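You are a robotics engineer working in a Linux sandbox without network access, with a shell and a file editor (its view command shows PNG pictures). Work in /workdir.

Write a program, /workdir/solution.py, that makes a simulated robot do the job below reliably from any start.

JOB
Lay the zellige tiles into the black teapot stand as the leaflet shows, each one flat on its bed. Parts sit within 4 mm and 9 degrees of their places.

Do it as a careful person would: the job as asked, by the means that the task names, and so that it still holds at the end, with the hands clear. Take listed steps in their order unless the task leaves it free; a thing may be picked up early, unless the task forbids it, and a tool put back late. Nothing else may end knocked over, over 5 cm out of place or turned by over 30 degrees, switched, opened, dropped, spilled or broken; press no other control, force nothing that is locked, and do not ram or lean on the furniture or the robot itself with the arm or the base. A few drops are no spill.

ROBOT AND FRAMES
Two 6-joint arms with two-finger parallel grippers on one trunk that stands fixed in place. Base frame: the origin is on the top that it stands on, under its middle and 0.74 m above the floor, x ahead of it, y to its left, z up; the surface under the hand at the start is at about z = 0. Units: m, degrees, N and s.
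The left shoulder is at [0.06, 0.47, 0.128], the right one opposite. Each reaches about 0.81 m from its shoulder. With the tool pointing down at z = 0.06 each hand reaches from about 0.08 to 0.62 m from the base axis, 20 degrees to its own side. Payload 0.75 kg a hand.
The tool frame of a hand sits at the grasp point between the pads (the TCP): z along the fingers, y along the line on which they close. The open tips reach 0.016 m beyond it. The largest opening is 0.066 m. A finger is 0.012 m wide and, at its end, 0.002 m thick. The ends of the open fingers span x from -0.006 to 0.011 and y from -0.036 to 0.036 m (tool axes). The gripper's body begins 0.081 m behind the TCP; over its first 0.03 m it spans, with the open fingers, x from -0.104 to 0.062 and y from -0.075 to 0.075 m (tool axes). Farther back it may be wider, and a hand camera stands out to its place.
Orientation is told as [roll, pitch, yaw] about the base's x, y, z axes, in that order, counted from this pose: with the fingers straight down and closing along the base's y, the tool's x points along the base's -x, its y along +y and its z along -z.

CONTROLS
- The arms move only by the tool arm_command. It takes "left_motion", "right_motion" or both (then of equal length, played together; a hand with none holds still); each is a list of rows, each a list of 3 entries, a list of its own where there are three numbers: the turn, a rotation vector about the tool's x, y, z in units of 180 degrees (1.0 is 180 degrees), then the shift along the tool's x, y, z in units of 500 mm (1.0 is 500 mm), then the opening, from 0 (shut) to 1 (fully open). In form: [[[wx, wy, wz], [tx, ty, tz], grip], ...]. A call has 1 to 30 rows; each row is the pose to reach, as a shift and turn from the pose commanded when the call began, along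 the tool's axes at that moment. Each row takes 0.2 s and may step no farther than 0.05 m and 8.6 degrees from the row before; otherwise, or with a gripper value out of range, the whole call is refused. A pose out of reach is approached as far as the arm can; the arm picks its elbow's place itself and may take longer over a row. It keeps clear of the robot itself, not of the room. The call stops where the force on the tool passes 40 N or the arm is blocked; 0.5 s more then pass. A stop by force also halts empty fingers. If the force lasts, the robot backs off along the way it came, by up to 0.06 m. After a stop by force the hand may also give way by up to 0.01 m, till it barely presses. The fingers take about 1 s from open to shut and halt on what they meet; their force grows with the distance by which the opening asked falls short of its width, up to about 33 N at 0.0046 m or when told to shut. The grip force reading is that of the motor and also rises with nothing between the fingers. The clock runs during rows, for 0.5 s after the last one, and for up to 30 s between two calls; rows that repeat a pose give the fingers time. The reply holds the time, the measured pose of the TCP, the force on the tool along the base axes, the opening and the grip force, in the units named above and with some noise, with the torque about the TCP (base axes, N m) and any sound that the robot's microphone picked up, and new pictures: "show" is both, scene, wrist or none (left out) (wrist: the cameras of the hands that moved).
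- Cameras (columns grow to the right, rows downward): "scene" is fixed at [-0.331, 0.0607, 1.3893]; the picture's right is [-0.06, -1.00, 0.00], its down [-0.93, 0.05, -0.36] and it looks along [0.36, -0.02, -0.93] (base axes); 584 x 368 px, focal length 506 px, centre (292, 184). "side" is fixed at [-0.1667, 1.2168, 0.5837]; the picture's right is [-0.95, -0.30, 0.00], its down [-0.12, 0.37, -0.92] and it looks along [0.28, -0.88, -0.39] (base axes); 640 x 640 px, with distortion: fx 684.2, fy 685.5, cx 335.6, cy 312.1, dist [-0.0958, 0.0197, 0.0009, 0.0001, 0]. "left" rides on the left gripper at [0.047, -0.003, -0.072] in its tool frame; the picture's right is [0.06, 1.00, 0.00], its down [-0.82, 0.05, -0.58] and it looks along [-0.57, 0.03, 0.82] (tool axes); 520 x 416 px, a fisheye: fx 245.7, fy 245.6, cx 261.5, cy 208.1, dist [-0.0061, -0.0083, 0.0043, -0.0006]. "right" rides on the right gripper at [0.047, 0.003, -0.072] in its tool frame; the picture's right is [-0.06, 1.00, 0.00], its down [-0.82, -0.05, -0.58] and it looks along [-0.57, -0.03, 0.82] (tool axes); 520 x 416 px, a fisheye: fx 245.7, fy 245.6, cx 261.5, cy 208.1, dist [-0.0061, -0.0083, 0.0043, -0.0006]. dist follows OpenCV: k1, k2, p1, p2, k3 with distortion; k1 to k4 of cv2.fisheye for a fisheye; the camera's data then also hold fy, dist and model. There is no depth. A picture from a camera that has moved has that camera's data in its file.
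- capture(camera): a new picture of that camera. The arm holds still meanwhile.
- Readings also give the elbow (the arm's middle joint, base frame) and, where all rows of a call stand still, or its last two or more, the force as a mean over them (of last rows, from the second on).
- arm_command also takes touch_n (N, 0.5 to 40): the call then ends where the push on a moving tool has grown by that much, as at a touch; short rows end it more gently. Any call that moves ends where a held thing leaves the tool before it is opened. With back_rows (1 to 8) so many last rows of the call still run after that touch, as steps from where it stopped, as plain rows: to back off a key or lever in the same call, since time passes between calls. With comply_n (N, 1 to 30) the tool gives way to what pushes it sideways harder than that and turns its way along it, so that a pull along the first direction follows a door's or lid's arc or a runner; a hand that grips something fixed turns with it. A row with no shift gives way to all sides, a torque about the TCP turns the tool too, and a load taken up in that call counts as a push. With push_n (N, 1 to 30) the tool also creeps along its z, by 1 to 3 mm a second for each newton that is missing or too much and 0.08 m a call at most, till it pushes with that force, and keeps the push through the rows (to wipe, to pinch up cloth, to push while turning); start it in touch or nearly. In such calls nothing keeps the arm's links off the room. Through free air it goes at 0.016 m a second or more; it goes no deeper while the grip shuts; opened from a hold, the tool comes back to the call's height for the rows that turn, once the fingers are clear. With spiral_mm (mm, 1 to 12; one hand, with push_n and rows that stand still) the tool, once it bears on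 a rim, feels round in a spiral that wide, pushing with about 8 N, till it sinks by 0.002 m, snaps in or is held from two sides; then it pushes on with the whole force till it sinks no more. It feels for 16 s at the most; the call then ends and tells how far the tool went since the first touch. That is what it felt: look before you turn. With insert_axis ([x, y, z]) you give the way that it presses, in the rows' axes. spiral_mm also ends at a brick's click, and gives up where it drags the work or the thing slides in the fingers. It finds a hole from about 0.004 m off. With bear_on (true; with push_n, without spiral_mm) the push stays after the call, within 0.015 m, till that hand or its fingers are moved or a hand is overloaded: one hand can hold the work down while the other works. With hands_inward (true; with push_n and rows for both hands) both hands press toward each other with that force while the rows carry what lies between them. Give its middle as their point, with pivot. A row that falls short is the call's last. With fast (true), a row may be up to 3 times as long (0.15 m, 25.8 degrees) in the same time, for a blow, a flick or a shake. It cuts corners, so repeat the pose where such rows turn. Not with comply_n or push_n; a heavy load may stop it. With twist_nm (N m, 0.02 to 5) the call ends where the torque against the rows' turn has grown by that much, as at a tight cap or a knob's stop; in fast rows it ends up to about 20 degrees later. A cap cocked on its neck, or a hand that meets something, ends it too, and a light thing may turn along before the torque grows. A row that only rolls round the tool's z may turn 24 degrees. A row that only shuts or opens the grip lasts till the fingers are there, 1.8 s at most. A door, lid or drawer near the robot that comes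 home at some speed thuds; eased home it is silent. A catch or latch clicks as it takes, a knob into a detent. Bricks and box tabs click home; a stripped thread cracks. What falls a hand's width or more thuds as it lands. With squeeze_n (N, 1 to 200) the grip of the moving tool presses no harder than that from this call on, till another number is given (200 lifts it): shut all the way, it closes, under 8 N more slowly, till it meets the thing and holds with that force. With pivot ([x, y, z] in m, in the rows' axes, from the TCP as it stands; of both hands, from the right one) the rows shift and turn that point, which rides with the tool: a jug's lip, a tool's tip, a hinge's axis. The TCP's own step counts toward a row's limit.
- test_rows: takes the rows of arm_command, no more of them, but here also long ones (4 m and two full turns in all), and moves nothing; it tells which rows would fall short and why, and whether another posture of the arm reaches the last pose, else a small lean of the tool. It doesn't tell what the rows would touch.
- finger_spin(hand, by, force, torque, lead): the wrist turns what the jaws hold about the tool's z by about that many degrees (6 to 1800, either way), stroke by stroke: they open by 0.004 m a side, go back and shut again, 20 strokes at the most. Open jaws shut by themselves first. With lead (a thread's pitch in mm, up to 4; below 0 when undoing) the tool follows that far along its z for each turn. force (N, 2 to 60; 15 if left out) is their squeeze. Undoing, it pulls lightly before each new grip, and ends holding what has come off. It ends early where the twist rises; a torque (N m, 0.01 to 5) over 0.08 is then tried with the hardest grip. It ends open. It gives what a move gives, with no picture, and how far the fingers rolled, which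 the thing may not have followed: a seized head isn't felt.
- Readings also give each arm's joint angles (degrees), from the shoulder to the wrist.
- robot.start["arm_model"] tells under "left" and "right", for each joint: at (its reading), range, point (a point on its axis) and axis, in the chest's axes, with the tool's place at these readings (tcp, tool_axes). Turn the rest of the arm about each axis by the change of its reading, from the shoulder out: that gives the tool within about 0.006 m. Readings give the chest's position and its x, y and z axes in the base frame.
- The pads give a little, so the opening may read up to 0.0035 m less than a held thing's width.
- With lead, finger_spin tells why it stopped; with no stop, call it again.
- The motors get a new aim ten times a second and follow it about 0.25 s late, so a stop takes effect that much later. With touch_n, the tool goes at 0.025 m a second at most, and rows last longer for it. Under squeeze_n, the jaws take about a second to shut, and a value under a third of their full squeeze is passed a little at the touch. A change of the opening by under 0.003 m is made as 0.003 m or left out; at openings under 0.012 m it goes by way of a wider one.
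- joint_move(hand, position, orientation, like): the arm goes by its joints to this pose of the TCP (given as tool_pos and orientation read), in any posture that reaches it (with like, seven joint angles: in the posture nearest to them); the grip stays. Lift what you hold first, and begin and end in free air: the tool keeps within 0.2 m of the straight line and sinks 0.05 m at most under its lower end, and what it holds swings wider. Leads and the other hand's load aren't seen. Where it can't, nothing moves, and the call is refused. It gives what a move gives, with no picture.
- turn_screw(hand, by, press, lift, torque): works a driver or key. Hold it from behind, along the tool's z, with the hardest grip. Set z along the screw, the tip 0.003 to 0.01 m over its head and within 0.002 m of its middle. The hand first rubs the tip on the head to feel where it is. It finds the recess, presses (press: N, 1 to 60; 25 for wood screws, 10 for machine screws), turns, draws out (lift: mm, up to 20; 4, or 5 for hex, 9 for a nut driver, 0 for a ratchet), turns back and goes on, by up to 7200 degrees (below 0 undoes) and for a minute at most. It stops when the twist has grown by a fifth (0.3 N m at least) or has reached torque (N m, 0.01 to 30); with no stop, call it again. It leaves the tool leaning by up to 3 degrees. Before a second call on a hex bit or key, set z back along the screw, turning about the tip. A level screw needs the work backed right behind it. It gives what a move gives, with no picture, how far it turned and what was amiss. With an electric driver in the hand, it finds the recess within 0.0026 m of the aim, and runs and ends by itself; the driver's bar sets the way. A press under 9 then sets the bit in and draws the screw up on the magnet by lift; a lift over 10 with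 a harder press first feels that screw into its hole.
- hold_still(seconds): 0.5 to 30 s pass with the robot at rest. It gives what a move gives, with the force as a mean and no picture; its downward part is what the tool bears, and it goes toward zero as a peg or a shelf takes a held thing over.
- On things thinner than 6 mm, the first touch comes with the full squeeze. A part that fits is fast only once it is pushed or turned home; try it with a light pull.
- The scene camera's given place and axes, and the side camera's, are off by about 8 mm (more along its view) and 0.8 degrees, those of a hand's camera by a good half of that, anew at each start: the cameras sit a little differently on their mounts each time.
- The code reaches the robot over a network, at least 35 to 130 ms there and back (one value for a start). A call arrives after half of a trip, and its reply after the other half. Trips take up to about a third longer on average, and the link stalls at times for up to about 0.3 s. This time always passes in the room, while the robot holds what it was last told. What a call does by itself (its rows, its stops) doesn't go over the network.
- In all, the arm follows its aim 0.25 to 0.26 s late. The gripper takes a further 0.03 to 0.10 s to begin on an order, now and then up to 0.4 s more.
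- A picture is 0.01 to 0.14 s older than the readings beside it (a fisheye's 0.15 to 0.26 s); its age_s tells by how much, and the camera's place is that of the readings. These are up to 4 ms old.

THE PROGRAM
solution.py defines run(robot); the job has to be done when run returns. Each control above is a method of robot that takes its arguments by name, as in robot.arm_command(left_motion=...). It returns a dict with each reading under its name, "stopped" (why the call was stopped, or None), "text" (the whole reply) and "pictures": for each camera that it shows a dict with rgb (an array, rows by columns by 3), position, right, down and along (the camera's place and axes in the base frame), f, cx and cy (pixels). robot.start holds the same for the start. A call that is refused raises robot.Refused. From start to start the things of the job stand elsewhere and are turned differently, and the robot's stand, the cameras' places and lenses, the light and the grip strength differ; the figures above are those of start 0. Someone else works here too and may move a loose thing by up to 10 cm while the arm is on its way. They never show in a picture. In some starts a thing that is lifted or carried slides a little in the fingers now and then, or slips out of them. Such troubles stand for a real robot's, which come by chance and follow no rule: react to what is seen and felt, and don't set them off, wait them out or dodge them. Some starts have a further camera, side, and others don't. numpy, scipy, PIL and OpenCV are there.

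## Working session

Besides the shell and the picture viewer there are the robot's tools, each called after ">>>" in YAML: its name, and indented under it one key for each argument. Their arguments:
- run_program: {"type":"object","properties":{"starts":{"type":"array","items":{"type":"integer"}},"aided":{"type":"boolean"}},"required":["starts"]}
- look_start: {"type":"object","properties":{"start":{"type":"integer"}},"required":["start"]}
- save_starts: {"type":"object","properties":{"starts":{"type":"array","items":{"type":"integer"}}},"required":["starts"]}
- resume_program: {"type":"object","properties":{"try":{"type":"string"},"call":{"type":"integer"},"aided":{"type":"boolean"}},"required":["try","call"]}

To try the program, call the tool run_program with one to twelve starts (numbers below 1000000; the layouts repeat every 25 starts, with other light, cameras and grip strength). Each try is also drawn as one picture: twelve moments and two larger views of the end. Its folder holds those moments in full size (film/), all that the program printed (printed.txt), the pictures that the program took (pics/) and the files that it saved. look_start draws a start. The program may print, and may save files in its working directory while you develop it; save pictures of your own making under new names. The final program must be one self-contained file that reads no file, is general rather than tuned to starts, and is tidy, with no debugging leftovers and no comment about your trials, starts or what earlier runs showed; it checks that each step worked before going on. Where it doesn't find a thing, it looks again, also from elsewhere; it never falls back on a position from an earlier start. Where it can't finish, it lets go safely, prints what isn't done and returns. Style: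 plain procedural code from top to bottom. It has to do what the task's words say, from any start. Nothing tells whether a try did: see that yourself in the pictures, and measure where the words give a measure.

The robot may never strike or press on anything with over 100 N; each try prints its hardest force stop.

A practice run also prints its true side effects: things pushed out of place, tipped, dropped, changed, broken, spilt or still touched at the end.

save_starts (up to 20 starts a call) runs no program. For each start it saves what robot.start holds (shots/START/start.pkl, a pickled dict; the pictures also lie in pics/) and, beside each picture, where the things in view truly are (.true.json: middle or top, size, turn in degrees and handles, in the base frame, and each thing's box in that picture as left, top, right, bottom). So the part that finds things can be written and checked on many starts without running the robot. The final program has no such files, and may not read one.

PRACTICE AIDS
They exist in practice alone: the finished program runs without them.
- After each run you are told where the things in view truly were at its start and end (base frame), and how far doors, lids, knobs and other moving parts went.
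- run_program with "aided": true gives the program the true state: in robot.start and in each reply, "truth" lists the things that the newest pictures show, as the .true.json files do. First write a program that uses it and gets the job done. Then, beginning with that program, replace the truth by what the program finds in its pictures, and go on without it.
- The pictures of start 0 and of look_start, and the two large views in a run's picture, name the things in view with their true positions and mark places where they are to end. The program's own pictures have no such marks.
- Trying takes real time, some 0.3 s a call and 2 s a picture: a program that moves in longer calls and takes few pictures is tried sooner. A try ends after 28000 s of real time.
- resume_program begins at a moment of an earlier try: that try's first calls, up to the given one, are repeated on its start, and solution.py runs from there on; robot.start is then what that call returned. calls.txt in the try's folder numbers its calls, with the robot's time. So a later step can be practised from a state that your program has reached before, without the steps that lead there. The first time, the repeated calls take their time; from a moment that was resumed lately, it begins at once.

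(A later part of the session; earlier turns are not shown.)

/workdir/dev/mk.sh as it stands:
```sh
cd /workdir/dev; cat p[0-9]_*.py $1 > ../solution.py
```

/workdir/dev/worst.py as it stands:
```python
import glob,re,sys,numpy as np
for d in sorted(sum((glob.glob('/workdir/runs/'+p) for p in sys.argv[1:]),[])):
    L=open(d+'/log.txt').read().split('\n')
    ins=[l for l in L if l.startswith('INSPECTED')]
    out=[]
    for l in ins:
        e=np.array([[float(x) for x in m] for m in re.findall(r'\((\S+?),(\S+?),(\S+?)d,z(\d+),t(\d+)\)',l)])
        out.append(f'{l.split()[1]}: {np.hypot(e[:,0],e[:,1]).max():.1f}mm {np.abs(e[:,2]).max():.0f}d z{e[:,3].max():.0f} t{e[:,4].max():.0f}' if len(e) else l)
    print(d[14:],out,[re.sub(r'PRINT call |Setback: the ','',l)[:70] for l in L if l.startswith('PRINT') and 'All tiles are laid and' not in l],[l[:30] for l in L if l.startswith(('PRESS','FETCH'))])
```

View /workdir/dev/v.png

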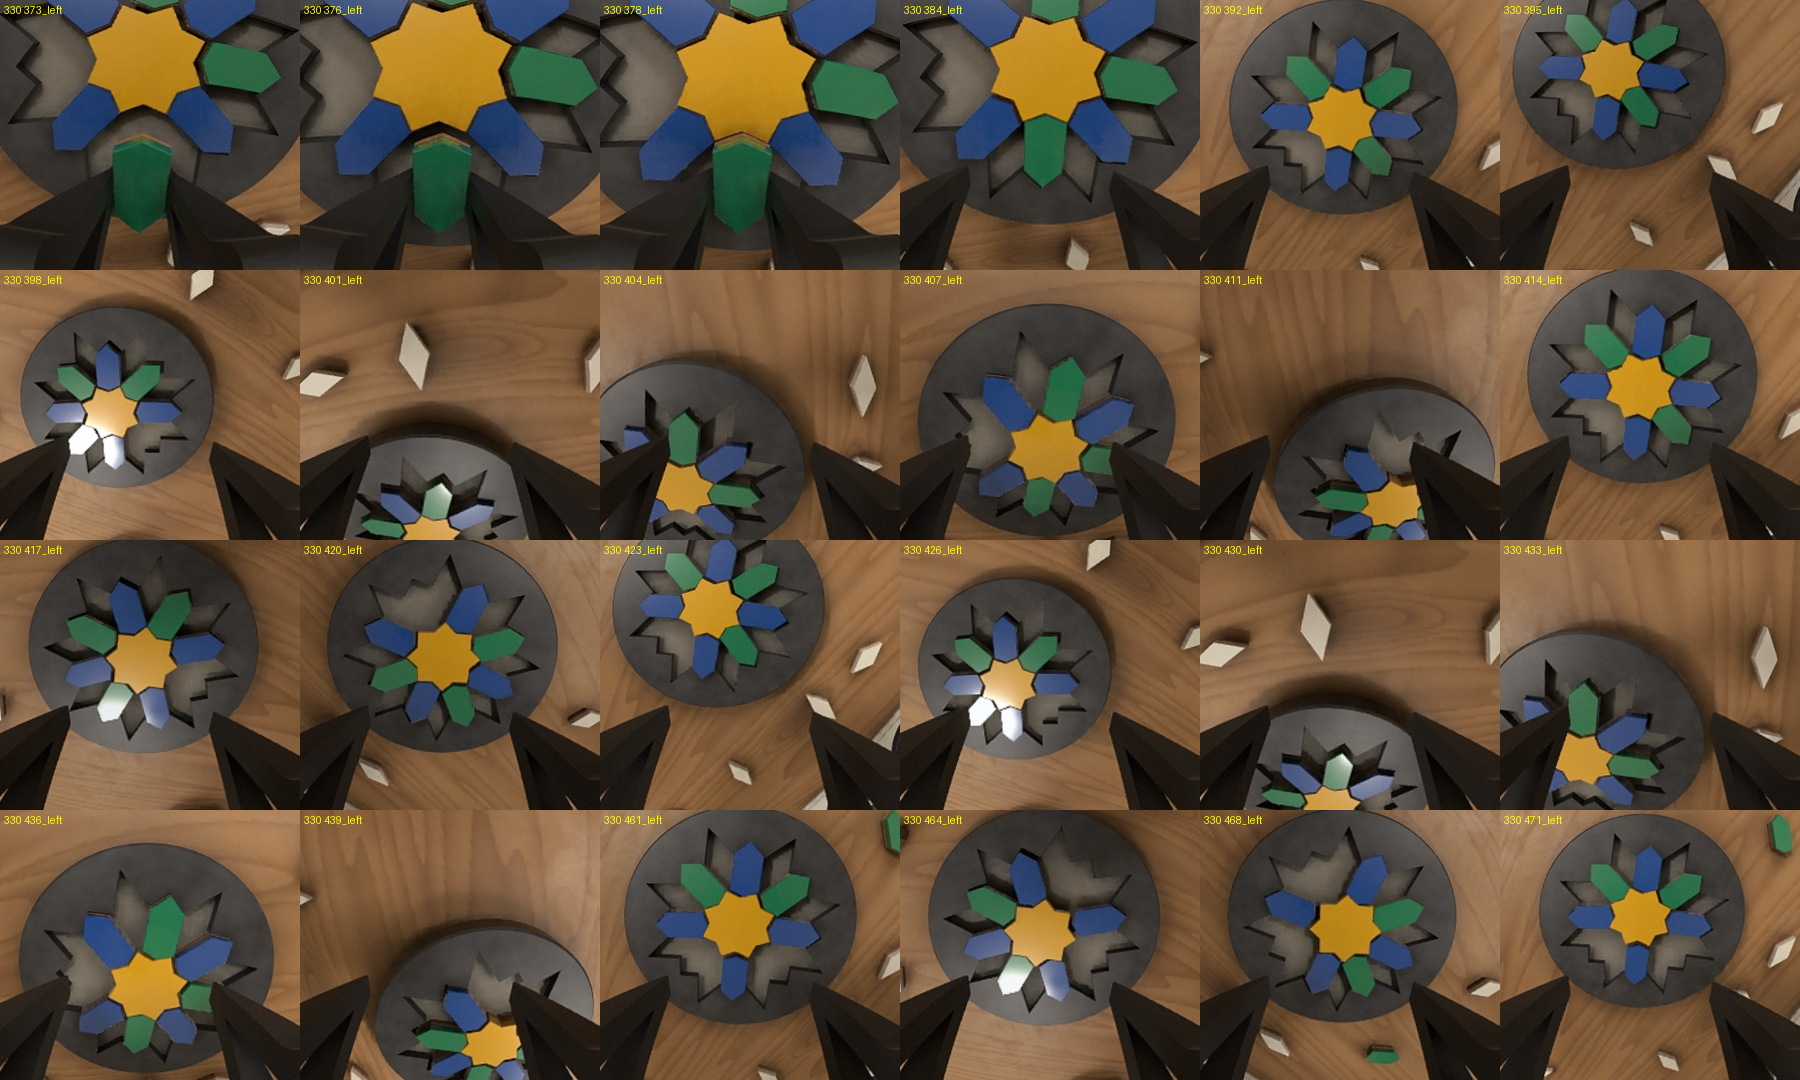

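>>> run_program:
  starts: [352,354,356,357,359,361,362,365,367,369,370,372]

```text
start 352: the program ran to its end; ended at 922 s after 625 calls; force stops 0; side effects: none; picture: runs/042_start352/film.png
truly, at the start (base frame, m): teapot stand middle [0.285, 0.0, 0.013], turned -90.0 degrees; star tile middle [0.276, -0.221, 0.008], turned 91.0 degrees; petal tile middle [0.298, 0.162, 0.008], turned 24.0 degrees; diamond tile middle [0.168, -0.141, 0.008], turned -8.0 degrees; diamond tile middle [0.199, 0.322, 0.008], turned -31.0 degrees; petal tile middle [0.179, 0.145, 0.008], turned 50.0 degrees; diamond tile middle [0.432, -0.436, 0.008], turned -158.0 degrees; diamond tile middle [0.228, -0.33, 0.008], turned -127.0 degrees; diamond tile middle [0.338, 0.364, 0.008], turned 74.0 degrees; petal tile middle [0.092, -0.102, 0.008], turned -69.0 degrees; diamond tile middle [0.432, -0.007, 0.008], turned -132.0 degrees; petal tile middle [0.16, 0.241, 0.008], turned -154.0 degrees; diamond tile middle [0.388, -0.206, 0.008], turned -68.0 degrees; diamond tile middle [0.294, -0.348, 0.008], turned -113.0 degrees; petal tile middle [0.354, -0.135, 0.008], turned -16.0 degrees; petal tile middle [0.323, -0.505, 0.008], turned -150.0 degrees
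truly, at the end (base frame, m): teapot stand middle [0.285, 0.0, 0.013], turned -90.0 degrees; star tile middle [0.285, 0.0, 0.025], turned 136.0 degrees; petal tile middle [0.329, 0.019, 0.025], turned 20.0 degrees; diamond tile middle [0.343, -0.001, 0.025], turned -1.0 degrees; diamond tile middle [0.245, 0.042, 0.025], turned -45.0 degrees; petal tile middle [0.241, 0.019, 0.025], turned 158.0 degrees; diamond tile middle [0.244, -0.041, 0.025], turned -136.0 degrees; diamond tile middle [0.226, 0.0, 0.025], turned -180.0 degrees; diamond tile middle [0.284, 0.059, 0.025], turned 90.0 degrees; petal tile middle [0.266, -0.044, 0.025], turned -113.0 degrees; diamond tile middle [0.326, 0.041, 0.025], turned -136.0 degrees; petal tile middle [0.267, 0.044, 0.025], turned 113.0 degrees; diamond tile middle [0.326, -0.041, 0.025], turned -45.0 degrees; diamond tile middle [0.284, -0.058, 0.025], turned -89.0 degrees; petal tile middle [0.328, -0.018, 0.025], turned -23.0 degrees; petal tile middle [0.242, -0.018, 0.025], turned -158.0 degrees
All tiles are laid and seated.

start 354: the program ran to its end; ended at 946 s after 671 calls; force stops 0; side effects: none; picture: runs/042_start354/film.png
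truly, at the start (base frame, m): teapot stand middle [0.285, 0.1, 0.013], turned -90.0 degrees; star tile middle [0.137, -0.053, 0.008], turned 5.0 degrees; petal tile middle [0.267, 0.279, 0.008], turned 21.0 degrees; diamond tile middle [0.373, 0.578, 0.008], turned 118.0 degrees; diamond tile middle [0.553, 0.501, 0.008], turned 53.0 degrees; petal tile middle [0.057, 0.131, 0.008], turned 104.0 degrees; diamond tile middle [0.336, -0.303, 0.008], turned 67.0 degrees; diamond tile middle [0.45, -0.266, 0.008], turned -85.0 degrees; diamond tile middle [0.375, 0.256, 0.008], turned -140.0 degrees; petal tile middle [0.458, -0.175, 0.008], turned 44.0 degrees; diamond tile middle [0.168, 0.378, 0.008], turned -169.0 degrees; petal tile middle [0.215, 0.605, 0.008], turned 150.0 degrees; diamond tile middle [0.366, -0.158, 0.008], turned 52.0 degrees; diamond tile middle [0.061, -0.123, 0.008], turned 94.0 degrees; petal tile middle [0.282, -0.21, 0.008], turned -147.0 degrees; petal tile middle [0.235, -0.124, 0.008], turned -41.0 degrees
truly, at the end (base frame, m): teapot stand middle [0.285, 0.1, 0.013], turned -90.0 degrees; star tile middle [0.285, 0.1, 0.025], turned 0.0 degrees; petal tile middle [0.303, 0.056, 0.025], turned -67.0 degrees; diamond tile middle [0.285, 0.159, 0.025], turned 90.0 degrees; diamond tile middle [0.327, 0.059, 0.025], turned -45.0 degrees; petal tile middle [0.242, 0.118, 0.025], turned 158.0 degrees; diamond tile middle [0.286, 0.041, 0.025], turned 90.0 degrees; diamond tile middle [0.244, 0.058, 0.025], turned -136.0 degrees; diamond tile middle [0.244, 0.142, 0.025], turned 134.0 degrees; petal tile middle [0.303, 0.145, 0.025], turned 67.0 degrees; diamond tile middle [0.326, 0.142, 0.025], turned -135.0 degrees; petal tile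 middle [0.328, 0.119, 0.025], turned 23.0 degrees; diamond tile middle [0.227, 0.101, 0.025], turned 0.0 degrees; diamond tile middle [0.342, 0.102, 0.025], turned -180.0 degrees; petal tile middle [0.267, 0.055, 0.025], turned -113.0 degrees; petal tile middle [0.266, 0.144, 0.025], turned 113.0 degrees
All tiles are laid and seated.

start 356: the program ran to its end; ended at 1028 s after 688 calls; force stops 0; side effects: none; picture: runs/042_start356/film.png
truly, at the start (base frame, m): teapot stand middle [0.29, -0.104, 0.013], turned -91.0 degrees; star tile middle [0.094, -0.18, 0.008], turned 38.0 degrees; petal tile middle [0.287, 0.292, 0.008], turned 104.0 degrees; diamond tile middle [0.116, 0.142, 0.008], turned 78.0 degrees; diamond tile middle [0.466, 0.291, 0.008], turned 115.0 degrees; petal tile middle [0.279, 0.095, 0.008], turned -85.0 degrees; diamond tile middle [0.262, -0.467, 0.008], turned -32.0 degrees; diamond tile middle [0.169, -0.265, 0.008], turned 139.0 degrees; diamond tile middle [0.445, -0.111, 0.008], turned 15.0 degrees; petal tile middle [0.441, -0.48, 0.008], turned -98.0 degrees; diamond tile middle [0.401, 0.187, 0.008], turned 172.0 degrees; petal tile middle [0.103, 0.327, 0.008], turned 108.0 degrees; diamond tile middle [0.354, -0.288, 0.008], turned 148.0 degrees; diamond tile middle [0.103, -0.313, 0.008], turned 94.0 degrees; petal tile middle [0.22, -0.585, 0.008], turned -58.0 degrees; petal tile middle [0.258, -0.32, 0.008], turned 127.0 degrees
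truly, at the end (base frame, m): teapot stand middle [0.29, -0.104, 0.013], turned -91.0 degrees; star tile middle [0.289, -0.104, 0.025], turned 91.0 degrees; petal tile middle [0.271, -0.061, 0.025], turned 112.0 degrees; diamond tile middle [0.331, -0.145, 0.025], turned 134.0 degrees; diamond tile middle [0.248, -0.062, 0.025], turned -46.0 degrees; petal tile middle [0.247, -0.086, 0.025], turned 157.0 degrees; diamond tile middle [0.351, -0.105, 0.025], turned -1.0 degrees; diamond tile middle [0.29, -0.044, 0.025], turned 89.0 degrees; diamond tile middle [0.249, -0.144, 0.025], turned 44.0 degrees; petal tile middle [0.272, -0.146, 0.025], turned -113.0 degrees; diamond tile middle [0.289, -0.164, 0.025], turned 91.0 degrees; petal tile middle [0.307, -0.146, 0.025], turned -68.0 degrees; diamond tile middle [0.331, -0.062, 0.025], turned -137.0 degrees; diamond tile middle [0.23, -0.103, 0.025], turned 0.0 degrees; petal tile middle [0.309, -0.06, 0.025], turned 67.0 degrees; petal tile middle [0.333, -0.087, 0.025], turned 22.0 degrees
Setback: the blue tile is not where it was.
Setback: the white tile is not where it was.
All tiles are laid and seated.

start 357: the program ran to its end; ended at 890 s after 625 calls; force stops 0; side effects: none; picture: runs/042_start357/film.png
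truly, at the start (base frame, m): teapot stand middle [0.274, 0.027, 0.013], turned -88.0 degrees; star tile middle [0.301, -0.396, 0.008], turned 147.0 degrees; petal tile middle [0.189, 0.413, 0.008], turned 57.0 degrees; diamond tile middle [0.453, 0.206, 0.008], turned 41.0 degrees; diamond tile middle [0.265, 0.321, 0.008], turned -21.0 degrees; petal tile middle [0.339, 0.53, 0.008], turned -111.0 degrees; diamond tile middle [0.276, -0.511, 0.008], turned -128.0 degrees; diamond tile middle [0.483, -0.413, 0.008], turned -27.0 degrees; diamond tile middle [0.456, 0.309, 0.008], turned -71.0 degrees; petal tile middle [0.199, -0.145, 0.008], turned -30.0 degrees; diamond tile middle [0.383, 0.269, 0.008], turned -134.0 degrees; petal tile middle [0.176, 0.265, 0.008], turned -137.0 degrees; diamond tile middle [0.435, -0.088, 0.008], turned -98.0 degrees; diamond tile middle [0.095, 0.05, 0.008], turned 115.0 degrees; petal tile middle [0.147, -0.326, 0.008], turned 173.0 degrees; petal tile middle [0.42, -0.443, 0.008], turned -85.0 degrees
truly, at the end (base frame, m): teapot stand middle [0.274, 0.027, 0.013], turned -88.0 degrees; star tile middle [0.275, 0.027, 0.025], turned -178.0 degrees; petal tile middle [0.317, 0.047, 0.025], turned 25.0 degrees; diamond tile middle [0.315, 0.07, 0.025], turned 47.0 degrees; diamond tile middle [0.231, 0.067, 0.025], turned -40.0 degrees; petal tile middle [0.291, 0.071, 0.025], turned 71.0 degrees; diamond tile middle [0.277, -0.032, 0.025], turned -88.0 degrees; diamond tile middle [0.215, 0.024, 0.025], turned 2.0 degrees; diamond tile middle [0.272, 0.085, 0.025], turned -87.0 degrees; petal tile middle [0.257, -0.018, 0.025], turned -110.0 degrees; diamond tile middle [0.333, 0.028, 0.025], turned -178.0 degrees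; petal tile middle [0.294, -0.016, 0.025], turned -66.0 degrees; diamond tile middle [0.234, -0.017, 0.025], turned -133.0 degrees; diamond tile middle [0.318, -0.013, 0.025], turned 138.0 degrees; petal tile middle [0.319, 0.01, 0.025], turned -19.0 degrees; petal tile middle [0.232, 0.006, 0.025], turned -155.0 degrees
Setback: the green tile is not where it was.
All tiles are laid and seated.

start 359: the program ran to its end; ended at 945 s after 656 calls; force stops 0; side effects: none; picture: runs/042_start359/film.png
truly, at the start (base frame, m): teapot stand middle [0.285, 0.1, 0.013], turned -90.0 degrees; star tile middle [0.144, -0.149, 0.008], turned 141.0 degrees; petal tile middle [0.377, 0.601, 0.008], turned -104.0 degrees; diamond tile middle [0.127, 0.161, 0.008], turned -41.0 degrees; diamond tile middle [0.308, 0.248, 0.008], turned -131.0 degrees; petal tile middle [0.387, 0.27, 0.008], turned -140.0 degrees; diamond tile middle [0.332, -0.364, 0.008], turned 164.0 degrees; diamond tile middle [0.464, 0.183, 0.008], turned -16.0 degrees; diamond tile middle [0.131, 0.303, 0.008], turned -56.0 degrees; petal tile middle [0.244, -0.087, 0.008], turned -118.0 degrees; diamond tile middle [0.565, 0.45, 0.008], turned -98.0 degrees; petal tile middle [0.416, 0.347, 0.008], turned -167.0 degrees; diamond tile middle [0.35, -0.045, 0.008], turned -9.0 degrees; diamond tile middle [0.26, -0.269, 0.008], turned 86.0 degrees; petal tile middle [0.087, -0.243, 0.008], turned 138.0 degrees; petal tile middle [0.333, -0.287, 0.008], turned -147.0 degrees
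truly, at the end (base frame, m): teapot stand middle [0.285, 0.1, 0.013], turned -90.0 degrees; star tile middle [0.284, 0.101, 0.025], turned 136.0 degrees; petal tile middle [0.241, 0.082, 0.025], turned -157.0 degrees; diamond tile middle [0.327, 0.058, 0.025], turned -45.0 degrees; diamond tile middle [0.245, 0.142, 0.025], turned 134.0 degrees; petal tile middle [0.241, 0.119, 0.025], turned 158.0 degrees; diamond tile middle [0.285, 0.04, 0.025], turned -90.0 degrees; diamond tile middle [0.326, 0.142, 0.025], turned 46.0 degrees; diamond tile middle [0.285, 0.161, 0.025], turned -90.0 degrees; petal tile middle [0.266, 0.056, 0.025], turned -112.0 degrees; diamond tile middle [0.226, 0.101, 0.025], turned 180.0 degrees; petal tile middle [0.267, 0.144, 0.025], turned 113.0 degrees; diamond tile middle [0.343, 0.101, 0.025], turned 0.0 degrees; diamond tile middle [0.244, 0.059, 0.025], turned 44.0 degrees; petal tile middle [0.303, 0.144, 0.025], turned 68.0 degrees; petal tile middle [0.303, 0.057, 0.025], turned -67.0 degrees
All tiles are laid and seated.

start 361: the program ran to its end; ended at 799 s after 575 calls; force stops 0; side effects: none; picture: runs/042_start361/film.png
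truly, at the start (base frame, m): teapot stand middle [0.31, -0.029, 0.013], turned -95.0 degrees; star tile middle [0.444, -0.214, 0.008], turned -172.0 degrees; petal tile middle [0.299, 0.231, 0.008], turned -130.0 degrees; diamond tile middle [0.404, 0.328, 0.008], turned -32.0 degrees; diamond tile middle [0.142, -0.041, 0.008], turned -125.0 degrees; petal tile middle [0.267, 0.435, 0.008], turned -65.0 degrees; diamond tile middle [0.575, -0.323, 0.008], turned -147.0 degrees; diamond tile middle [0.043, -0.17, 0.008], turned 167.0 degrees; diamond tile middle [0.31, 0.371, 0.008], turned 23.0 degrees; petal tile middle [0.204, -0.189, 0.008], turned 174.0 degrees; diamond tile middle [0.454, 0.145, 0.008], turned -73.0 degrees; petal tile middle [0.454, 0.483, 0.008], turned -145.0 degrees; diamond tile middle [0.408, -0.398, 0.008], turned -10.0 degrees; diamond tile middle [0.123, -0.244, 0.008], turned 31.0 degrees; petal tile middle [0.32, -0.368, 0.008], turned -85.0 degrees; petal tile middle [0.287, -0.204, 0.008], turned -83.0 degrees
truly, at the end (base frame, m): teapot stand middle [0.31, -0.029, 0.013], turned -95.0 degrees; star tile middle [0.31, -0.029, 0.025], turned 175.0 degrees; petal tile middle [0.355, -0.014, 0.025], turned 18.0 degrees; diamond tile middle [0.315, 0.029, 0.025], turned -96.0 degrees; diamond tile middle [0.368, -0.035, 0.025], turned 174.0 degrees; petal tile middle [0.268, -0.007, 0.025], turned 153.0 degrees; diamond tile middle [0.25, -0.024, 0.025], turned 174.0 degrees; diamond tile middle [0.348, -0.074, 0.025], turned 131.0 degrees; diamond tile middle [0.272, 0.016, 0.025], turned -50.0 degrees; petal tile middle [0.351, -0.051, 0.025], turned -27.0 degrees; diamond tile middle [0.356, 0.009, 0.025], turned -139.0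 degrees; petal tile middle [0.296, 0.016, 0.025], turned 108.0 degrees; diamond tile middle [0.266, -0.068, 0.025], turned 40.0 degrees; diamond tile middle [0.305, -0.087, 0.025], turned 87.0 degrees; petal tile middle [0.288, -0.072, 0.025], turned -117.0 degrees; petal tile middle [0.265, -0.044, 0.025], turned -162.0 degrees
All tiles are laid and seated.

start 362: the program ran to its end; ended at 1073 s after 1377 calls; force stops 0; side effects: none; picture: runs/042_start362/film.png
truly, at the start (base frame, m): teapot stand middle [0.312, 0.076, 0.013], turned -86.0 degrees; star tile middle [0.156, -0.103, 0.008], turned 27.0 degrees; petal tile middle [0.346, 0.284, 0.008], turned 179.0 degrees; diamond tile middle [0.181, 0.446, 0.008], turned -49.0 degrees; diamond tile middle [0.509, 0.353, 0.008], turned 170.0 degrees; petal tile middle [0.442, 0.564, 0.008], turned 88.0 degrees; diamond tile middle [0.349, -0.093, 0.008], turned -68.0 degrees; diamond tile middle [0.517, -0.199, 0.008], turned -155.0 degrees; diamond tile middle [0.417, 0.323, 0.008], turned 6.0 degrees; petal tile middle [0.09, -0.258, 0.008], turned -113.0 degrees; diamond tile middle [0.308, 0.603, 0.008], turned 75.0 degrees; petal tile middle [0.291, 0.367, 0.008], turned -116.0 degrees; diamond tile middle [0.509, -0.256, 0.008], turned 165.0 degrees; diamond tile middle [0.12, 0.088, 0.008], turned -164.0 degrees; petal tile middle [0.239, -0.339, 0.008], turned 130.0 degrees; petal tile middle [0.318, -0.456, 0.008], turned 36.0 degrees
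truly, at the end (base frame, m): teapot stand middle [0.312, 0.076, 0.013], turned -86.0 degrees; star tile middle [0.312, 0.075, 0.025], turned 3.0 degrees; petal tile middle [0.27, 0.053, 0.025], turned -154.0 degrees; diamond tile middle [0.181, 0.446, 0.008], turned -49.0 degrees; diamond tile middle [0.37, 0.079, 0.025], turned 5.0 degrees; petal tile middle [0.358, 0.061, 0.025], turned -19.0 degrees; diamond tile middle [0.255, 0.072, 0.025], turned 3.0 degrees; diamond tile middle [0.356, 0.036, 0.025], turned -42.0 degrees; diamond tile middle [0.308, 0.134, 0.025], turned -87.0 degrees; petal tile middle [0.327, 0.12, 0.025], turned 72.0 degrees; diamond tile middle [0.268, 0.114, 0.025], turned -42.0 degrees; petal tile middle [0.291, 0.117, 0.025], turned 116.0 degrees; diamond tile middle [0.273, 0.031, 0.025], turned -132.0 degrees; diamond tile middle [0.316, 0.018, 0.025], turned -86.0 degrees; petal tile middle [0.297, 0.031, 0.025], turned -108.0 degrees; petal tile middle [0.333, 0.034, 0.025], turned -63.0 degrees
as no clear way.
Setback: the left arm has no clear way.
Setback: the left arm has no clear way.
Setback: the left arm has no clear way.
Setback: the left arm has no clear way.
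Setback: the left arm has no clear way.
Setback: the left arm has no clear way.
Setback: the left arm has no clear way.
Setback: the left arm has no clear way.
Setback: the left arm has no clear way.
Setback: the left arm has no clear way.
Setback: the left arm has no clear way.
Setback: the left arm has no clear way.
Setback: the left arm has no clear way.
Setback: the left arm has no clear way.
Setback: the left arm has no clear way.
Setback: the left arm has no clear way.
Setback: the left arm has no clear way.
Setback: the left arm has no clear way.
Setback: the left arm has no clear way.
Setback: the left arm has no clear way.
Setback: the left arm has no clear way.
Setback: the left arm has no clear way.
Setback: the left arm has no clear way.
Setback: the left arm has no clear way.
Setback: the left arm has no clear way.
Setback: the left arm has no clear way.
Setback: the left arm has no clear way.
Setback: the left arm has no clear way.
Setback: the left arm has no clear way.
Setback: the left arm has no clear way.
Setback: the left arm has no clear way.
Setback: the left arm has no clear way.
Setback: the left arm has no clear way.
Setback: the left arm has no clear way.
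Setback: the left arm has no clear way.
Setback: the left arm has no clear way.
Setback: the left arm has no clear way.
Setback: the left arm has no clear way.
Setback: the left arm has no clear way.
Setback: the left arm has no clear way.
Setback: the left arm has no clear way.
Setback: the left arm has no clear way.
Setback: the left arm has no clear way.
Setback: the left arm has no clear way.
Setback: the left arm has no clear way.
Setback: the left arm has no clear way.
Setback: the left arm has no clear way.
Setback: the left arm has no clear way.
Setback: the left arm has no clear way.
Setback: the left arm has no clear way.
Setback: the left arm has no clear way.
Setback: the left arm has no clear way.
Setback: the left arm has no clear way.
Setback: the left arm has no clear way.
Setback: the left arm has no clear way.
Setback: the left arm has no clear way.
Setback: the left arm has no clear way.
Setback: the left arm has no clear way.
Setback: the left arm has no clear way.
Setback: the left arm has no clear way.
Setback: the left arm has no clear way.
Not done; tiles that are not laid: 1 white

start 365: the program ran to its end; ended at 1052 s after 713 calls; force stops 0; side effects: none; picture: runs/042_start365/film.png
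truly, at the start (base frame, m): teapot stand middle [0.285, 0.1, 0.013], turned -90.0 degrees; star tile middle [0.092, -0.265, 0.008], turned -31.0 degrees; petal tile middle [0.378, 0.476, 0.008], turned -174.0 degrees; diamond tile middle [0.295, 0.371, 0.008], turned 3.0 degrees; diamond tile middle [0.212, 0.363, 0.008], turned -129.0 degrees; petal tile middle [0.415, 0.263, 0.008], turned 172.0 degrees; diamond tile middle [0.381, -0.276, 0.008], turned -43.0 degrees; diamond tile middle [0.108, 0.093, 0.008], turned -95.0 degrees; diamond tile middle [0.242, 0.423, 0.008], turned 11.0 degrees; petal tile middle [0.515, -0.171, 0.008], turned 93.0 degrees; diamond tile middle [0.105, 0.271, 0.008], turned 77.0 degrees; petal tile middle [0.313, 0.447, 0.008], turned -83.0 degrees; diamond tile middle [0.385, -0.159, 0.008], turned -45.0 degrees; diamond tile middle [0.401, -0.045, 0.008], turned 149.0 degrees; petal tile middle [0.343, -0.357, 0.008], turned -171.0 degrees; petal tile middle [0.221, -0.064, 0.008], turned -47.0 degrees
truly, at the end (base frame, m): teapot stand middle [0.285, 0.1, 0.013], turned -90.0 degrees; star tile middle [0.286, 0.101, 0.025], turned -136.0 degrees; petal tile middle [0.267, 0.144, 0.025], turned 113.0 degrees; diamond tile middle [0.245, 0.14, 0.025], turned -43.0 degrees; diamond tile middle [0.344, 0.1, 0.025], turned 0.0 degrees; petal tile middle [0.33, 0.081, 0.025], turned -22.0 degrees; diamond tile middle [0.246, 0.059, 0.025], turned 46.0 degrees; diamond tile middle [0.285, 0.042, 0.025], turned -91.0 degrees; diamond tile middle [0.326, 0.058, 0.025], turned -46.0 degrees; petal tile middle [0.303, 0.143, 0.025], turned 67.0 degrees; diamond tile middle [0.285, 0.158, 0.025], turned 89.0 degrees; petal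 tile middle [0.329, 0.118, 0.025], turned 23.0 degrees; diamond tile middle [0.226, 0.099, 0.025], turned 0.0 degrees; diamond tile middle [0.328, 0.14, 0.025], turned -135.0 degrees; petal tile middle [0.268, 0.058, 0.025], turned -112.0 degrees; petal tile middle [0.303, 0.057, 0.025], turned -67.0 degrees
Setback: the right arm did not get there: stopped in row 13 (right hand): the held thing left the tool; the commanded pose is now the measured one.
Setback: the star tile is not where it was.
All tiles are laid and seated.

start 367: the program ran to its end; ended at 1033 s after 718 calls; force stops 0; side effects: none; picture: runs/042_start367/film.png
truly, at the start (base frame, m): teapot stand middle [0.286, -0.106, 0.013], turned -90.0 degrees; star tile middle [0.237, -0.541, 0.008], turned 38.0 degrees; petal tile middle [0.483, 0.27, 0.008], turned 144.0 degrees; diamond tile middle [0.347, -0.28, 0.008], turned -103.0 degrees; diamond tile middle [0.246, 0.053, 0.008], turned 130.0 degrees; petal tile middle [0.365, 0.405, 0.008], turned 53.0 degrees; diamond tile middle [0.523, -0.424, 0.008], turned 114.0 degrees; diamond tile middle [0.106, -0.099, 0.008], turned 5.0 degrees; diamond tile middle [0.235, 0.135, 0.008], turned -40.0 degrees; petal tile middle [0.225, -0.259, 0.008], turned 174.0 degrees; diamond tile middle [0.342, 0.08, 0.008], turned 32.0 degrees; petal tile middle [0.275, 0.355, 0.008], turned -10.0 degrees; diamond tile middle [0.425, -0.034, 0.008], turned -108.0 degrees; diamond tile middle [0.456, -0.24, 0.008], turned -167.0 degrees; petal tile middle [0.375, -0.534, 0.008], turned -19.0 degrees; petal tile middle [0.243, -0.453, 0.008], turned -126.0 degrees
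truly, at the end (base frame, m): teapot stand middle [0.31, -0.125, 0.013], turned -90.0 degrees; star tile middle [0.31, -0.125, 0.025], turned 90.0 degrees; petal tile middle [0.292, -0.082, 0.025], turned 112.0 degrees; diamond tile middle [0.31, -0.066, 0.025], turned -90.0 degrees; diamond tile middle [0.31, -0.184, 0.025], turned 91.0 degrees; petal tile middle [0.266, -0.106, 0.025], turned 158.0 degrees; diamond tile middle [0.369, -0.124, 0.025], turned 179.0 degrees; diamond tile middle [0.351, -0.084, 0.025], turned 45.0 degrees; diamond tile middle [0.27, -0.083, 0.025], turned -46.0 degrees; petal tile middle [0.291, -0.169, 0.025], turned -113.0 degrees; diamond tile middle [0.352, -0.168, 0.025], turned -45.0 degrees; petal tile middle [0.328, -0.169, 0.025], turned -68.0 degrees; diamond tile middle [0.251, -0.124, 0.025], turned -179.0 degrees; diamond tile middle [0.268, -0.168, 0.025], turned -135.0 degrees; petal tile middle [0.328, -0.08, 0.025], turned 68.0 degrees; petal tile middle [0.355, -0.106, 0.025], turned 23.0 degrees
Setback: the teapot stand was moved while the hands looked at it.
All tiles are laid and seated.

start 369: the program ran to its end; ended at 926 s after 621 calls; force stops 0; side effects: none; picture: runs/042_start369/film.png
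truly, at the start (base frame, m): teapot stand middle [0.277, -0.004, 0.013], turned -93.0 degrees; star tile middle [0.32, -0.202, 0.008], turned -81.0 degrees; petal tile middle [0.26, 0.524, 0.008], turned -118.0 degrees; diamond tile middle [0.429, -0.048, 0.008], turned -99.0 degrees; diamond tile middle [0.218, 0.241, 0.008], turned 168.0 degrees; petal tile middle [0.333, 0.238, 0.008], turned 74.0 degrees; diamond tile middle [0.311, -0.296, 0.008], turned 130.0 degrees; diamond tile middle [0.245, 0.147, 0.008], turned -155.0 degrees; diamond tile middle [0.222, 0.381, 0.008], turned 58.0 degrees; petal tile middle [0.398, -0.416, 0.008], turned 90.0 degrees; diamond tile middle [0.309, 0.45, 0.008], turned -83.0 degrees; petal tile middle [0.192, 0.298, 0.008], turned 92.0 degrees; diamond tile middle [0.407, -0.213, 0.008], turned 159.0 degrees; diamond tile middle [0.416, -0.52, 0.008], turned -78.0 degrees; petal tile middle [0.218, -0.184, 0.008], turned 78.0 degrees; petal tile middle [0.09, -0.249, 0.008], turned -90.0 degrees
truly, at the end (base frame, m): teapot stand middle [0.277, -0.004, 0.013], turned -93.0 degrees; star tile middle [0.276, -0.004, 0.025], turned -46.0 degrees; petal tile middle [0.261, 0.041, 0.025], turned 110.0 degrees; diamond tile middle [0.317, -0.047, 0.025], turned -47.0 degrees; diamond tile middle [0.219, 0.0, 0.025], turned 178.0 degrees; petal tile middle [0.296, 0.039, 0.025], turned 60.0 degrees; diamond tile middle [0.275, -0.063, 0.025], turned 88.0 degrees; diamond tile middle [0.239, 0.04, 0.025], turned 132.0 degrees; diamond tile middle [0.32, 0.034, 0.025], turned -137.0 degrees; petal tile middle [0.258, -0.046, 0.025], turned -115.0 degrees; diamond tile middle [0.279, 0.054, 0.025], turned -96.0 degrees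; petal tile middle [0.231, -0.021, 0.025], turned -160.0 degrees; diamond tile middle [0.335, -0.007, 0.025], turned 177.0 degrees; diamond tile middle [0.235, -0.043, 0.025], turned 41.0 degrees; petal tile middle [0.234, 0.017, 0.025], turned 155.0 degrees; petal tile middle [0.293, -0.049, 0.025], turned -70.0 degrees
Setback: the blue tile is not where it was.
All tiles are laid and seated.

start 370: the program ran to its end; ended at 1041 s after 700 calls; force stops 0; side effects: none; picture: runs/042_start370/film.png
truly, at the start (base frame, m): teapot stand middle [0.226, -0.092, 0.013], turned -89.0 degrees; star tile middle [0.34, -0.257, 0.008], turned 158.0 degrees; petal tile middle [0.291, 0.229, 0.008], turned -112.0 degrees; diamond tile middle [0.241, 0.117, 0.008], turned -92.0 degrees; diamond tile middle [0.136, 0.364, 0.008], turned -20.0 degrees; petal tile middle [0.313, 0.093, 0.008], turned -100.0 degrees; diamond tile middle [0.46, -0.278, 0.008], turned -81.0 degrees; diamond tile middle [0.29, -0.416, 0.008], turned -108.0 degrees; diamond tile middle [0.411, 0.385, 0.008], turned -45.0 degrees; petal tile middle [0.401, -0.447, 0.008], turned -39.0 degrees; diamond tile middle [0.15, 0.05, 0.008], turned -150.0 degrees; petal tile middle [0.199, 0.222, 0.008], turned -148.0 degrees; diamond tile middle [0.397, -0.126, 0.008], turned -32.0 degrees; diamond tile middle [0.286, -0.358, 0.008], turned 8.0 degrees; petal tile middle [0.124, -0.353, 0.008], turned 60.0 degrees; petal tile middle [0.33, -0.491, 0.008], turned 152.0 degrees
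truly, at the end (base frame, m): teapot stand middle [0.226, -0.092, 0.013], turned -89.0 degrees; star tile middle [0.227, -0.091, 0.025], turned -179.0 degrees; petal tile middle [0.246, -0.137, 0.025], turned -66.0 degrees; diamond tile middle [0.185, -0.053, 0.025], turned -43.0 degrees; diamond tile middle [0.27, -0.132, 0.025], turned -44.0 degrees; petal tile middle [0.183, -0.076, 0.025], turned 160.0 degrees; diamond tile middle [0.168, -0.095, 0.025], turned 0.0 degrees; diamond tile middle [0.226, -0.152, 0.025], turned -88.0 degrees; diamond tile middle [0.225, -0.032, 0.025], turned -90.0 degrees; petal tile middle [0.244, -0.047, 0.025], turned 69.0 degrees; diamond tile middle [0.268, -0.05, 0.025], turned -134.0 degrees; petal tile middle [0.208, -0.049, 0.025], turned 114.0 degrees; diamond tile middle [0.186, -0.135, 0.025], turned 46.0 degrees; diamond tile middle [0.286, -0.091, 0.025], turned 0.0 degrees; petal tile middle [0.271, -0.11, 0.025], turned -21.0 degrees; petal tile middle [0.184, -0.112, 0.025], turned -156.0 degrees
Setback: the blue tile is not where it was.
All tiles are laid and seated.

start 372: the program ran to its end; ended at 880 s after 614 calls; force stops 0; side effects: none; picture: runs/042_start372/film.png
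truly, at the start (base frame, m): teapot stand middle [0.285, 0.0, 0.013], turned -90.0 degrees; star tile middle [0.209, -0.222, 0.008], turned -149.0 degrees; petal tile middle [0.166, 0.327, 0.008], turned 31.0 degrees; diamond tile middle [0.458, -0.009, 0.008], turned -122.0 degrees; diamond tile middle [0.383, 0.233, 0.008], turned 29.0 degrees; petal tile middle [0.355, 0.15, 0.008], turned 44.0 degrees; diamond tile middle [0.113, -0.276, 0.008], turned 165.0 degrees; diamond tile middle [0.261, 0.173, 0.008], turned -11.0 degrees; diamond tile middle [0.182, 0.218, 0.008], turned 136.0 degrees; petal tile middle [0.294, -0.275, 0.008], turned -92.0 degrees; diamond tile middle [0.28, 0.499, 0.008], turned -43.0 degrees; petal tile middle [0.281, 0.352, 0.008], turned -139.0 degrees; diamond tile middle [0.34, -0.181, 0.008], turned 135.0 degrees; diamond tile middle [0.393, -0.328, 0.008], turned -149.0 degrees; petal tile middle [0.113, 0.11, 0.008], turned -163.0 degrees; petal tile middle [0.466, -0.274, 0.008], turned 45.0 degrees
truly, at the end (base frame, m): teapot stand middle [0.285, 0.0, 0.013], turned -90.0 degrees; star tile middle [0.285, 0.0, 0.025], turned -135.0 degrees; petal tile middle [0.302, -0.042, 0.025], turned -68.0 degrees; diamond tile middle [0.326, 0.041, 0.025], turned -135.0 degrees; diamond tile middle [0.226, 0.0, 0.025], turned -1.0 degrees; petal tile middle [0.303, 0.044, 0.025], turned 68.0 degrees; diamond tile middle [0.244, -0.043, 0.025], turned -135.0 degrees; diamond tile middle [0.244, 0.042, 0.025], turned -44.0 degrees; diamond tile middle [0.342, 0.001, 0.025], turned -179.0 degrees; petal tile middle [0.267, -0.045, 0.025], turned -113.0 degrees; diamond tile middle [0.284, 0.058, 0.025], turned -89.0 degrees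; petal tile middle [0.266, 0.043, 0.025], turned 112.0 degrees; diamond tile middle [0.327, -0.042, 0.025], turned 137.0 degrees; diamond tile middle [0.285, -0.059, 0.025], turned -90.0 degrees; petal tile middle [0.327, -0.017, 0.025], turned -22.0 degrees; petal tile middle [0.329, 0.018, 0.025], turned 23.0 degrees
All tiles are laid and seated.
```

```bash
cd /workdir/dev; sh mk.sh hook.py; grep -c . ../runs/042_start362/printed.txt; sort ../runs/042_start362/printed.txt | uniq -c; awk '{print $4}' ../runs/042_start362/calls.txt | uniq -c | tail -8; tail -3 ../runs/042_start362/calls.txt; ls -d ../runs/*_start12 ../runs/*_start112 ../runs/*_start137 2>/dev/null
```

```text
190
      1 Not done; tiles that are not laid: 1 white
    189 Setback: the left arm has no clear way.
      7 arm_command
      1 test_rows
      1 arm_command
      1 test_rows
     22 arm_command
      1 test_rows
      1 arm_command
    709 test_rows
1375 1073.2 s test_rows
1376 1073.3 s test_rows
1377 1073.4 s test_rows
../runs/013_start12
../runs/019_start12
../runs/030_start112
../runs/033_start137
```

>>> run_program:
  starts: [362]
  aided: true

```text
start 362: the program ran to its end; ended at 1029 s after 719 calls; force stops 0; side effects: none; picture: runs/043_start362/film.png
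truly, at the start (base frame, m): teapot stand middle [0.312, 0.076, 0.013], turned -86.0 degrees; star tile middle [0.156, -0.103, 0.008], turned 27.0 degrees; petal tile middle [0.346, 0.284, 0.008], turned 179.0 degrees; diamond tile middle [0.181, 0.446, 0.008], turned -49.0 degrees; diamond tile middle [0.509, 0.353, 0.008], turned 170.0 degrees; petal tile middle [0.442, 0.564, 0.008], turned 88.0 degrees; diamond tile middle [0.349, -0.093, 0.008], turned -68.0 degrees; diamond tile middle [0.517, -0.199, 0.008], turned -155.0 degrees; diamond tile middle [0.417, 0.323, 0.008], turned 6.0 degrees; petal tile middle [0.09, -0.258, 0.008], turned -113.0 degrees; diamond tile middle [0.308, 0.603, 0.008], turned 75.0 degrees; petal tile middle [0.291, 0.367, 0.008], turned -116.0 degrees; diamond tile middle [0.509, -0.256, 0.008], turned 165.0 degrees; diamond tile middle [0.12, 0.088, 0.008], turned -164.0 degrees; petal tile middle [0.239, -0.339, 0.008], turned 130.0 degrees; petal tile middle [0.318, -0.456, 0.008], turned 36.0 degrees
truly, at the end (base frame, m): teapot stand middle [0.312, 0.075, 0.013], turned -86.0 degrees; star tile middle [0.312, 0.076, 0.025], turned 5.0 degrees; petal tile middle [0.27, 0.054, 0.025], turned -153.0 degrees; diamond tile middle [0.351, 0.119, 0.025], turned -133.0 degrees; diamond tile middle [0.369, 0.08, 0.025], turned 5.0 degrees; petal tile middle [0.356, 0.061, 0.025], turned -18.0 degrees; diamond tile middle [0.254, 0.071, 0.025], turned 5.0 degrees; diamond tile middle [0.356, 0.037, 0.025], turned -38.0 degrees; diamond tile middle [0.308, 0.134, 0.025], turned -85.0 degrees; petal tile middle [0.327, 0.121, 0.025], turned 71.0 degrees; diamond tile middle [0.268, 0.115, 0.025], turned -40.0 degrees; petal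 tile middle [0.291, 0.118, 0.025], turned 116.0 degrees; diamond tile middle [0.273, 0.031, 0.025], turned -129.0 degrees; diamond tile middle [0.315, 0.017, 0.025], turned -86.0 degrees; petal tile middle [0.296, 0.033, 0.025], turned -108.0 degrees; petal tile middle [0.332, 0.032, 0.025], turned -64.0 degrees
laid 17 cpu 34 setbacks 8
```

```bash
cd /workdir; grep -n -E "PLAN white|PRINT|NOTE|RECOVER|setup" runs/043_start362/log.txt | cut -c1-250 | awk 'NR==1 || /PLAN|PRINT|RECOVER/ || !(c++%5)' | tail -42; python dev/worst.py '013_start12' '019_start12' '030_start112' '033_start137' 2>&1 | cut -c1-400; ls runs/042_start362/pics | tail -4; grep -n "" runs/042_start362/calls.txt | sed -n 660,672p
```

```text
29:setup [array([ 0.6,  0.3, -0.6, -1.2,  1.8,  1.1]), array([ 1.6,  0.3, -0.2, -4. , -0.3, -2.5])] [309.2  74.3   0.    0.    0.    4.4] [482.2  86.3   0.    0.    0.   -2. ]
297:PLAN white left cost 0.3 [117.1  84.6  15.9] yaw 14 w 20 pitch 0 lean 0 direct True room 45
322:PLAN white right cost 0.3 [ 509.7 -254.4   16. ] yaw 166 w 20 pitch 0 lean 0 direct True room 318
347:PLAN white left cost 0.2 [304.2 602.6  16.8] yaw 76 w 20 pitch 0 lean 0 direct True room 102
372:PLAN white left cost 0.3 [413.3 322.7  16.1] yaw 7 w 20 pitch 0 lean 0 direct True room 199
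397:PLAN white right cost 0.9 [346.3 -94.2  15.9] yaw 113 w 20 pitch 0 lean 0 direct True room 241
422:PLAN white left cost 3.0 [506. 354.  16.] yaw 171 w 20 pitch 10 lean 0 direct True room 241
447:PLAN white right cost 5.2 [ 515.1 -198.3   16.1] yaw 25 w 20 pitch 10 lean 0 direct True room 315
472:PLAN white left cost 16.0 [176.2 446.   15.8] yaw 131 w 20 pitch 32 lean 0 direct False room 3
473:  NOTE call 632 left hand would fall short row 10 (row 10: the arm would meet the robot's body; short by 0.007 m and 1.0 degrees; no clear posture reaches the last pose from here; it 
476:PRINT call 634 Setback: the left arm has no clear way.
477:PLAN white left cost 21.8 [176.2 446.   15.8] yaw 131 w 20 pitch 22 lean 0 direct False room -1
480:  NOTE call 637 left hand would fall short row 13 (row 13: the arm would meet the robot's body; short by 0.006 m and 1.0 degrees; no clear posture reaches the last pose from here; it 
483:PRINT call 639 Setback: the left arm has no clear way.
484:PLAN white left cost 25.6 [176.2 446.   15.8] yaw 131 w 20 pitch 32 lean 20 direct False room 5
487:  NOTE call 642 left hand would fall short row 16 (row 16: the arm would meet the robot's body; short by 0.011 m and 2.0 degrees; no clear posture reaches the last pose from here; it 
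488:PRINT call 642 Setback: the left arm has no clear way.
489:PLAN white left cost 26.5 [176.2 446.   15.8] yaw 131 w 20 pitch 32 lean 20 direct False room 3
493:PRINT call 645 Setback: the left arm has no clear way.
494:PLAN white left cost 27.4 [176.2 446.   15.8] yaw 131 w 20 pitch 32 lean 10 direct False room -5
496:  NOTE call 647 left hand would fall short row 26 (row 26: the arm would meet the robot's body; short by 0.011 m and 6.0 degrees; no clear posture reaches the last pose from here; it 
498:PRINT call 648 Setback: the left arm has no clear way.
499:PLAN white left cost 27.9 [176.2 446.   15.8] yaw 131 w 20 pitch 32 lean 0 direct False room 3
503:PRINT call 651 Setback: the left arm has no clear way.
504:PLAN white left cost 30.2 [176.2 446.   15.8] yaw 131 w 20 pitch 10 lean 20 direct False room -5
505:  NOTE call 652 left hand would fall short row 14 (row 14: the arm would meet the robot's body; short by 0.008 m and 1.0 degrees; no clear posture reaches the last pose from here)
510:PRINT call 656 Setback: the left arm has no clear way.
511:PLAN white left cost 32.9 [176.2 446.   15.8] yaw 131 w 20 pitch 22 lean 20 direct False room -1
512:  NOTE call 657 left hand would fall short row 11 (row 11: the arm would meet the robot's body; short by 0.004 m and 1.0 degrees; no clear posture reaches the last pose from here; it 
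523:PLAN white left cost 0.1 [320.8 269.3  16. ] yaw 135 w 20 pitch 0 lean 0 direct True room 149
572:PRINT call 719 All tiles are laid and seated.
Traceback (most recent call last):
  File "/workdir/dev/worst.py", line 3, in <module>
    L=open(d+'/log.txt').read().split('\n')
      ~~~~^^^^^^^^^^^^^^
FileNotFoundError: [Errno 2] No such file or directory: '/workdir/runs/013_start12/log.txt'
710_right.json
710_right.png
721_right.json
721_right.png
660:660 962.3 s arm_command
661:661 963.3 s arm_command
662:662 964.8 s arm_command
663:663 966.2 s arm_command
664:664 967.4 s arm_command
665:665 968.8 s arm_command
666:666 970.2 s arm_command
667:667 970.5 s test_rows
668:668 975.8 s arm_command
669:669 975.9 s test_rows
670:670 976.0 s test_rows
671:671 976.1 s test_rows
672:672 976.2 s test_rows
```

```bash
cd /workdir/dev; grep -l "test_rows" *.py | tr '\n' ' '; echo; ls -t *.py | head -60 | tr '\n' ' '; echo; grep -l "FINGER_BALLS\|BODY_BALLS" *.py | tr '\n' ' '; ls ../runs/*/*.pkl | grep -v "pics.pkl\|nud.pkl" | head -20; grep NOTE ../runs/043_start362/log.txt | head -3; sed -n 511,524p ../runs/043_start362/log.txt | cut -c1-260
```

```text
e10.py e7.py hook.py hook2.py hook3.py hook4.py p3_arms.py x1.py 
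p4_moves.py p8_check.py p6_tiles.py p8_xfetch.py p8_stray.py p8_work.py p7_plan.py e.py t42.py t41.py t40.py t39.py hook3.py mo2.py hook4.py p5_setup.py t38.py hook.py t37.py t36.py nlog.py push.py chk.py p9_run.py worst.py p3_arms.py p2_vision.py p1_shapes.py p0_head.py lint.py t35.py t34.py x1.py hook2.py shift.py t33.py t32.py t30.py t31.py t29.py t28.py t27.py inject.py t26.py t25.py t24.py ev.py ed1.py t23.py t22.py t20.py slides.py t21.py t19.py t18.py t17.py t16.py drops.py t15.py t14.py 
p4_moves.py ../runs/003_start0/log.pkl
../runs/004_start0/log.pkl
../runs/005_start0/log.pkl
../runs/005_start2/log.pkl
../runs/007_start3/log.pkl
../runs/008_start3/log.pkl
../runs/008_start4/log.pkl
../runs/009_start3/log.pkl
../runs/010_start3/log.pkl
../runs/011_start3/log.pkl
../runs/011_start4/log.pkl
../runs/012_start3/log.pkl
../runs/013_start12/survey.pkl
../runs/013_start5/survey.pkl
../runs/017_start19/guard.pkl
  NOTE call 632 left hand would fall short row 10 (row 10: the arm would meet the robot's body; short by 0.007 m and 1.0 degrees; no clear posture reaches the last pose from here; it 
  NOTE call 633 left hand would fall short row 12 (row 12: the arm would meet the robot's body; short by 0.006 m and 1.0 degrees; no clear posture reaches the last pose from here; it 
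  NOTE call 634 left hand would fall short row 17 (row 17: the arm would meet the robot's body; short by 0.01 m and 1.0 degrees; no clear posture reaches the last pose from here; it d
PLAN white left cost 32.9 [176.2 446.   15.8] yaw 131 w 20 pitch 22 lean 20 direct False room -1
  NOTE call 657 left hand would fall short row 11 (row 11: the arm would meet the robot's body; short by 0.004 m and 1.0 degrees; no clear posture reaches the last pose from here; it 
  pic 121 call 660 t=945 left tips [179.2 443.1  52. ] open 34.7
    settle z 25.1 True 1 [-0.4 -0.  -0.2  0.3  0.5  0.4] F [1.4, 0.3, 2.9]
  pic 122 call 663 t=948 left tips [176.8 445.3  25.3] open 34.7
    settle z 21.1 True 0 [-0.4 -0.4 -4.2  0.3  0.5  0.3] F [0.6, 0.3, 2.6]
    settle z 11.1 True 2 [-0.7  0.4  0.4 -0.  -0.   0.3] F [0.5, -1.0, 2.4]
 take True [ 0.6 -0.  -0.1  0.   0.  -0. ] 20.3
 put_down opening 20.3
 stopover (array([319.3, 270.3,  10.8]), 22, 0)
    settle z 20.8 True 1 [-1.8  1.3 -1.   0.3 -0.1  0.1] F [1.7, -1.0, 2.8]
    settle z 11.3 True 1 [-0.8  0.7 -1.   0.3 -0.1  0. ] F [1.8, -0.7, 5.8]
PLAN white left cost 0.1 [320.8 269.3  16. ] yaw 135 w 20 pitch 0 lean 0 direct True room 149
  pic 123 call 678 t=970 left tips [324.4 269.4  57.3] open 35.3
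```

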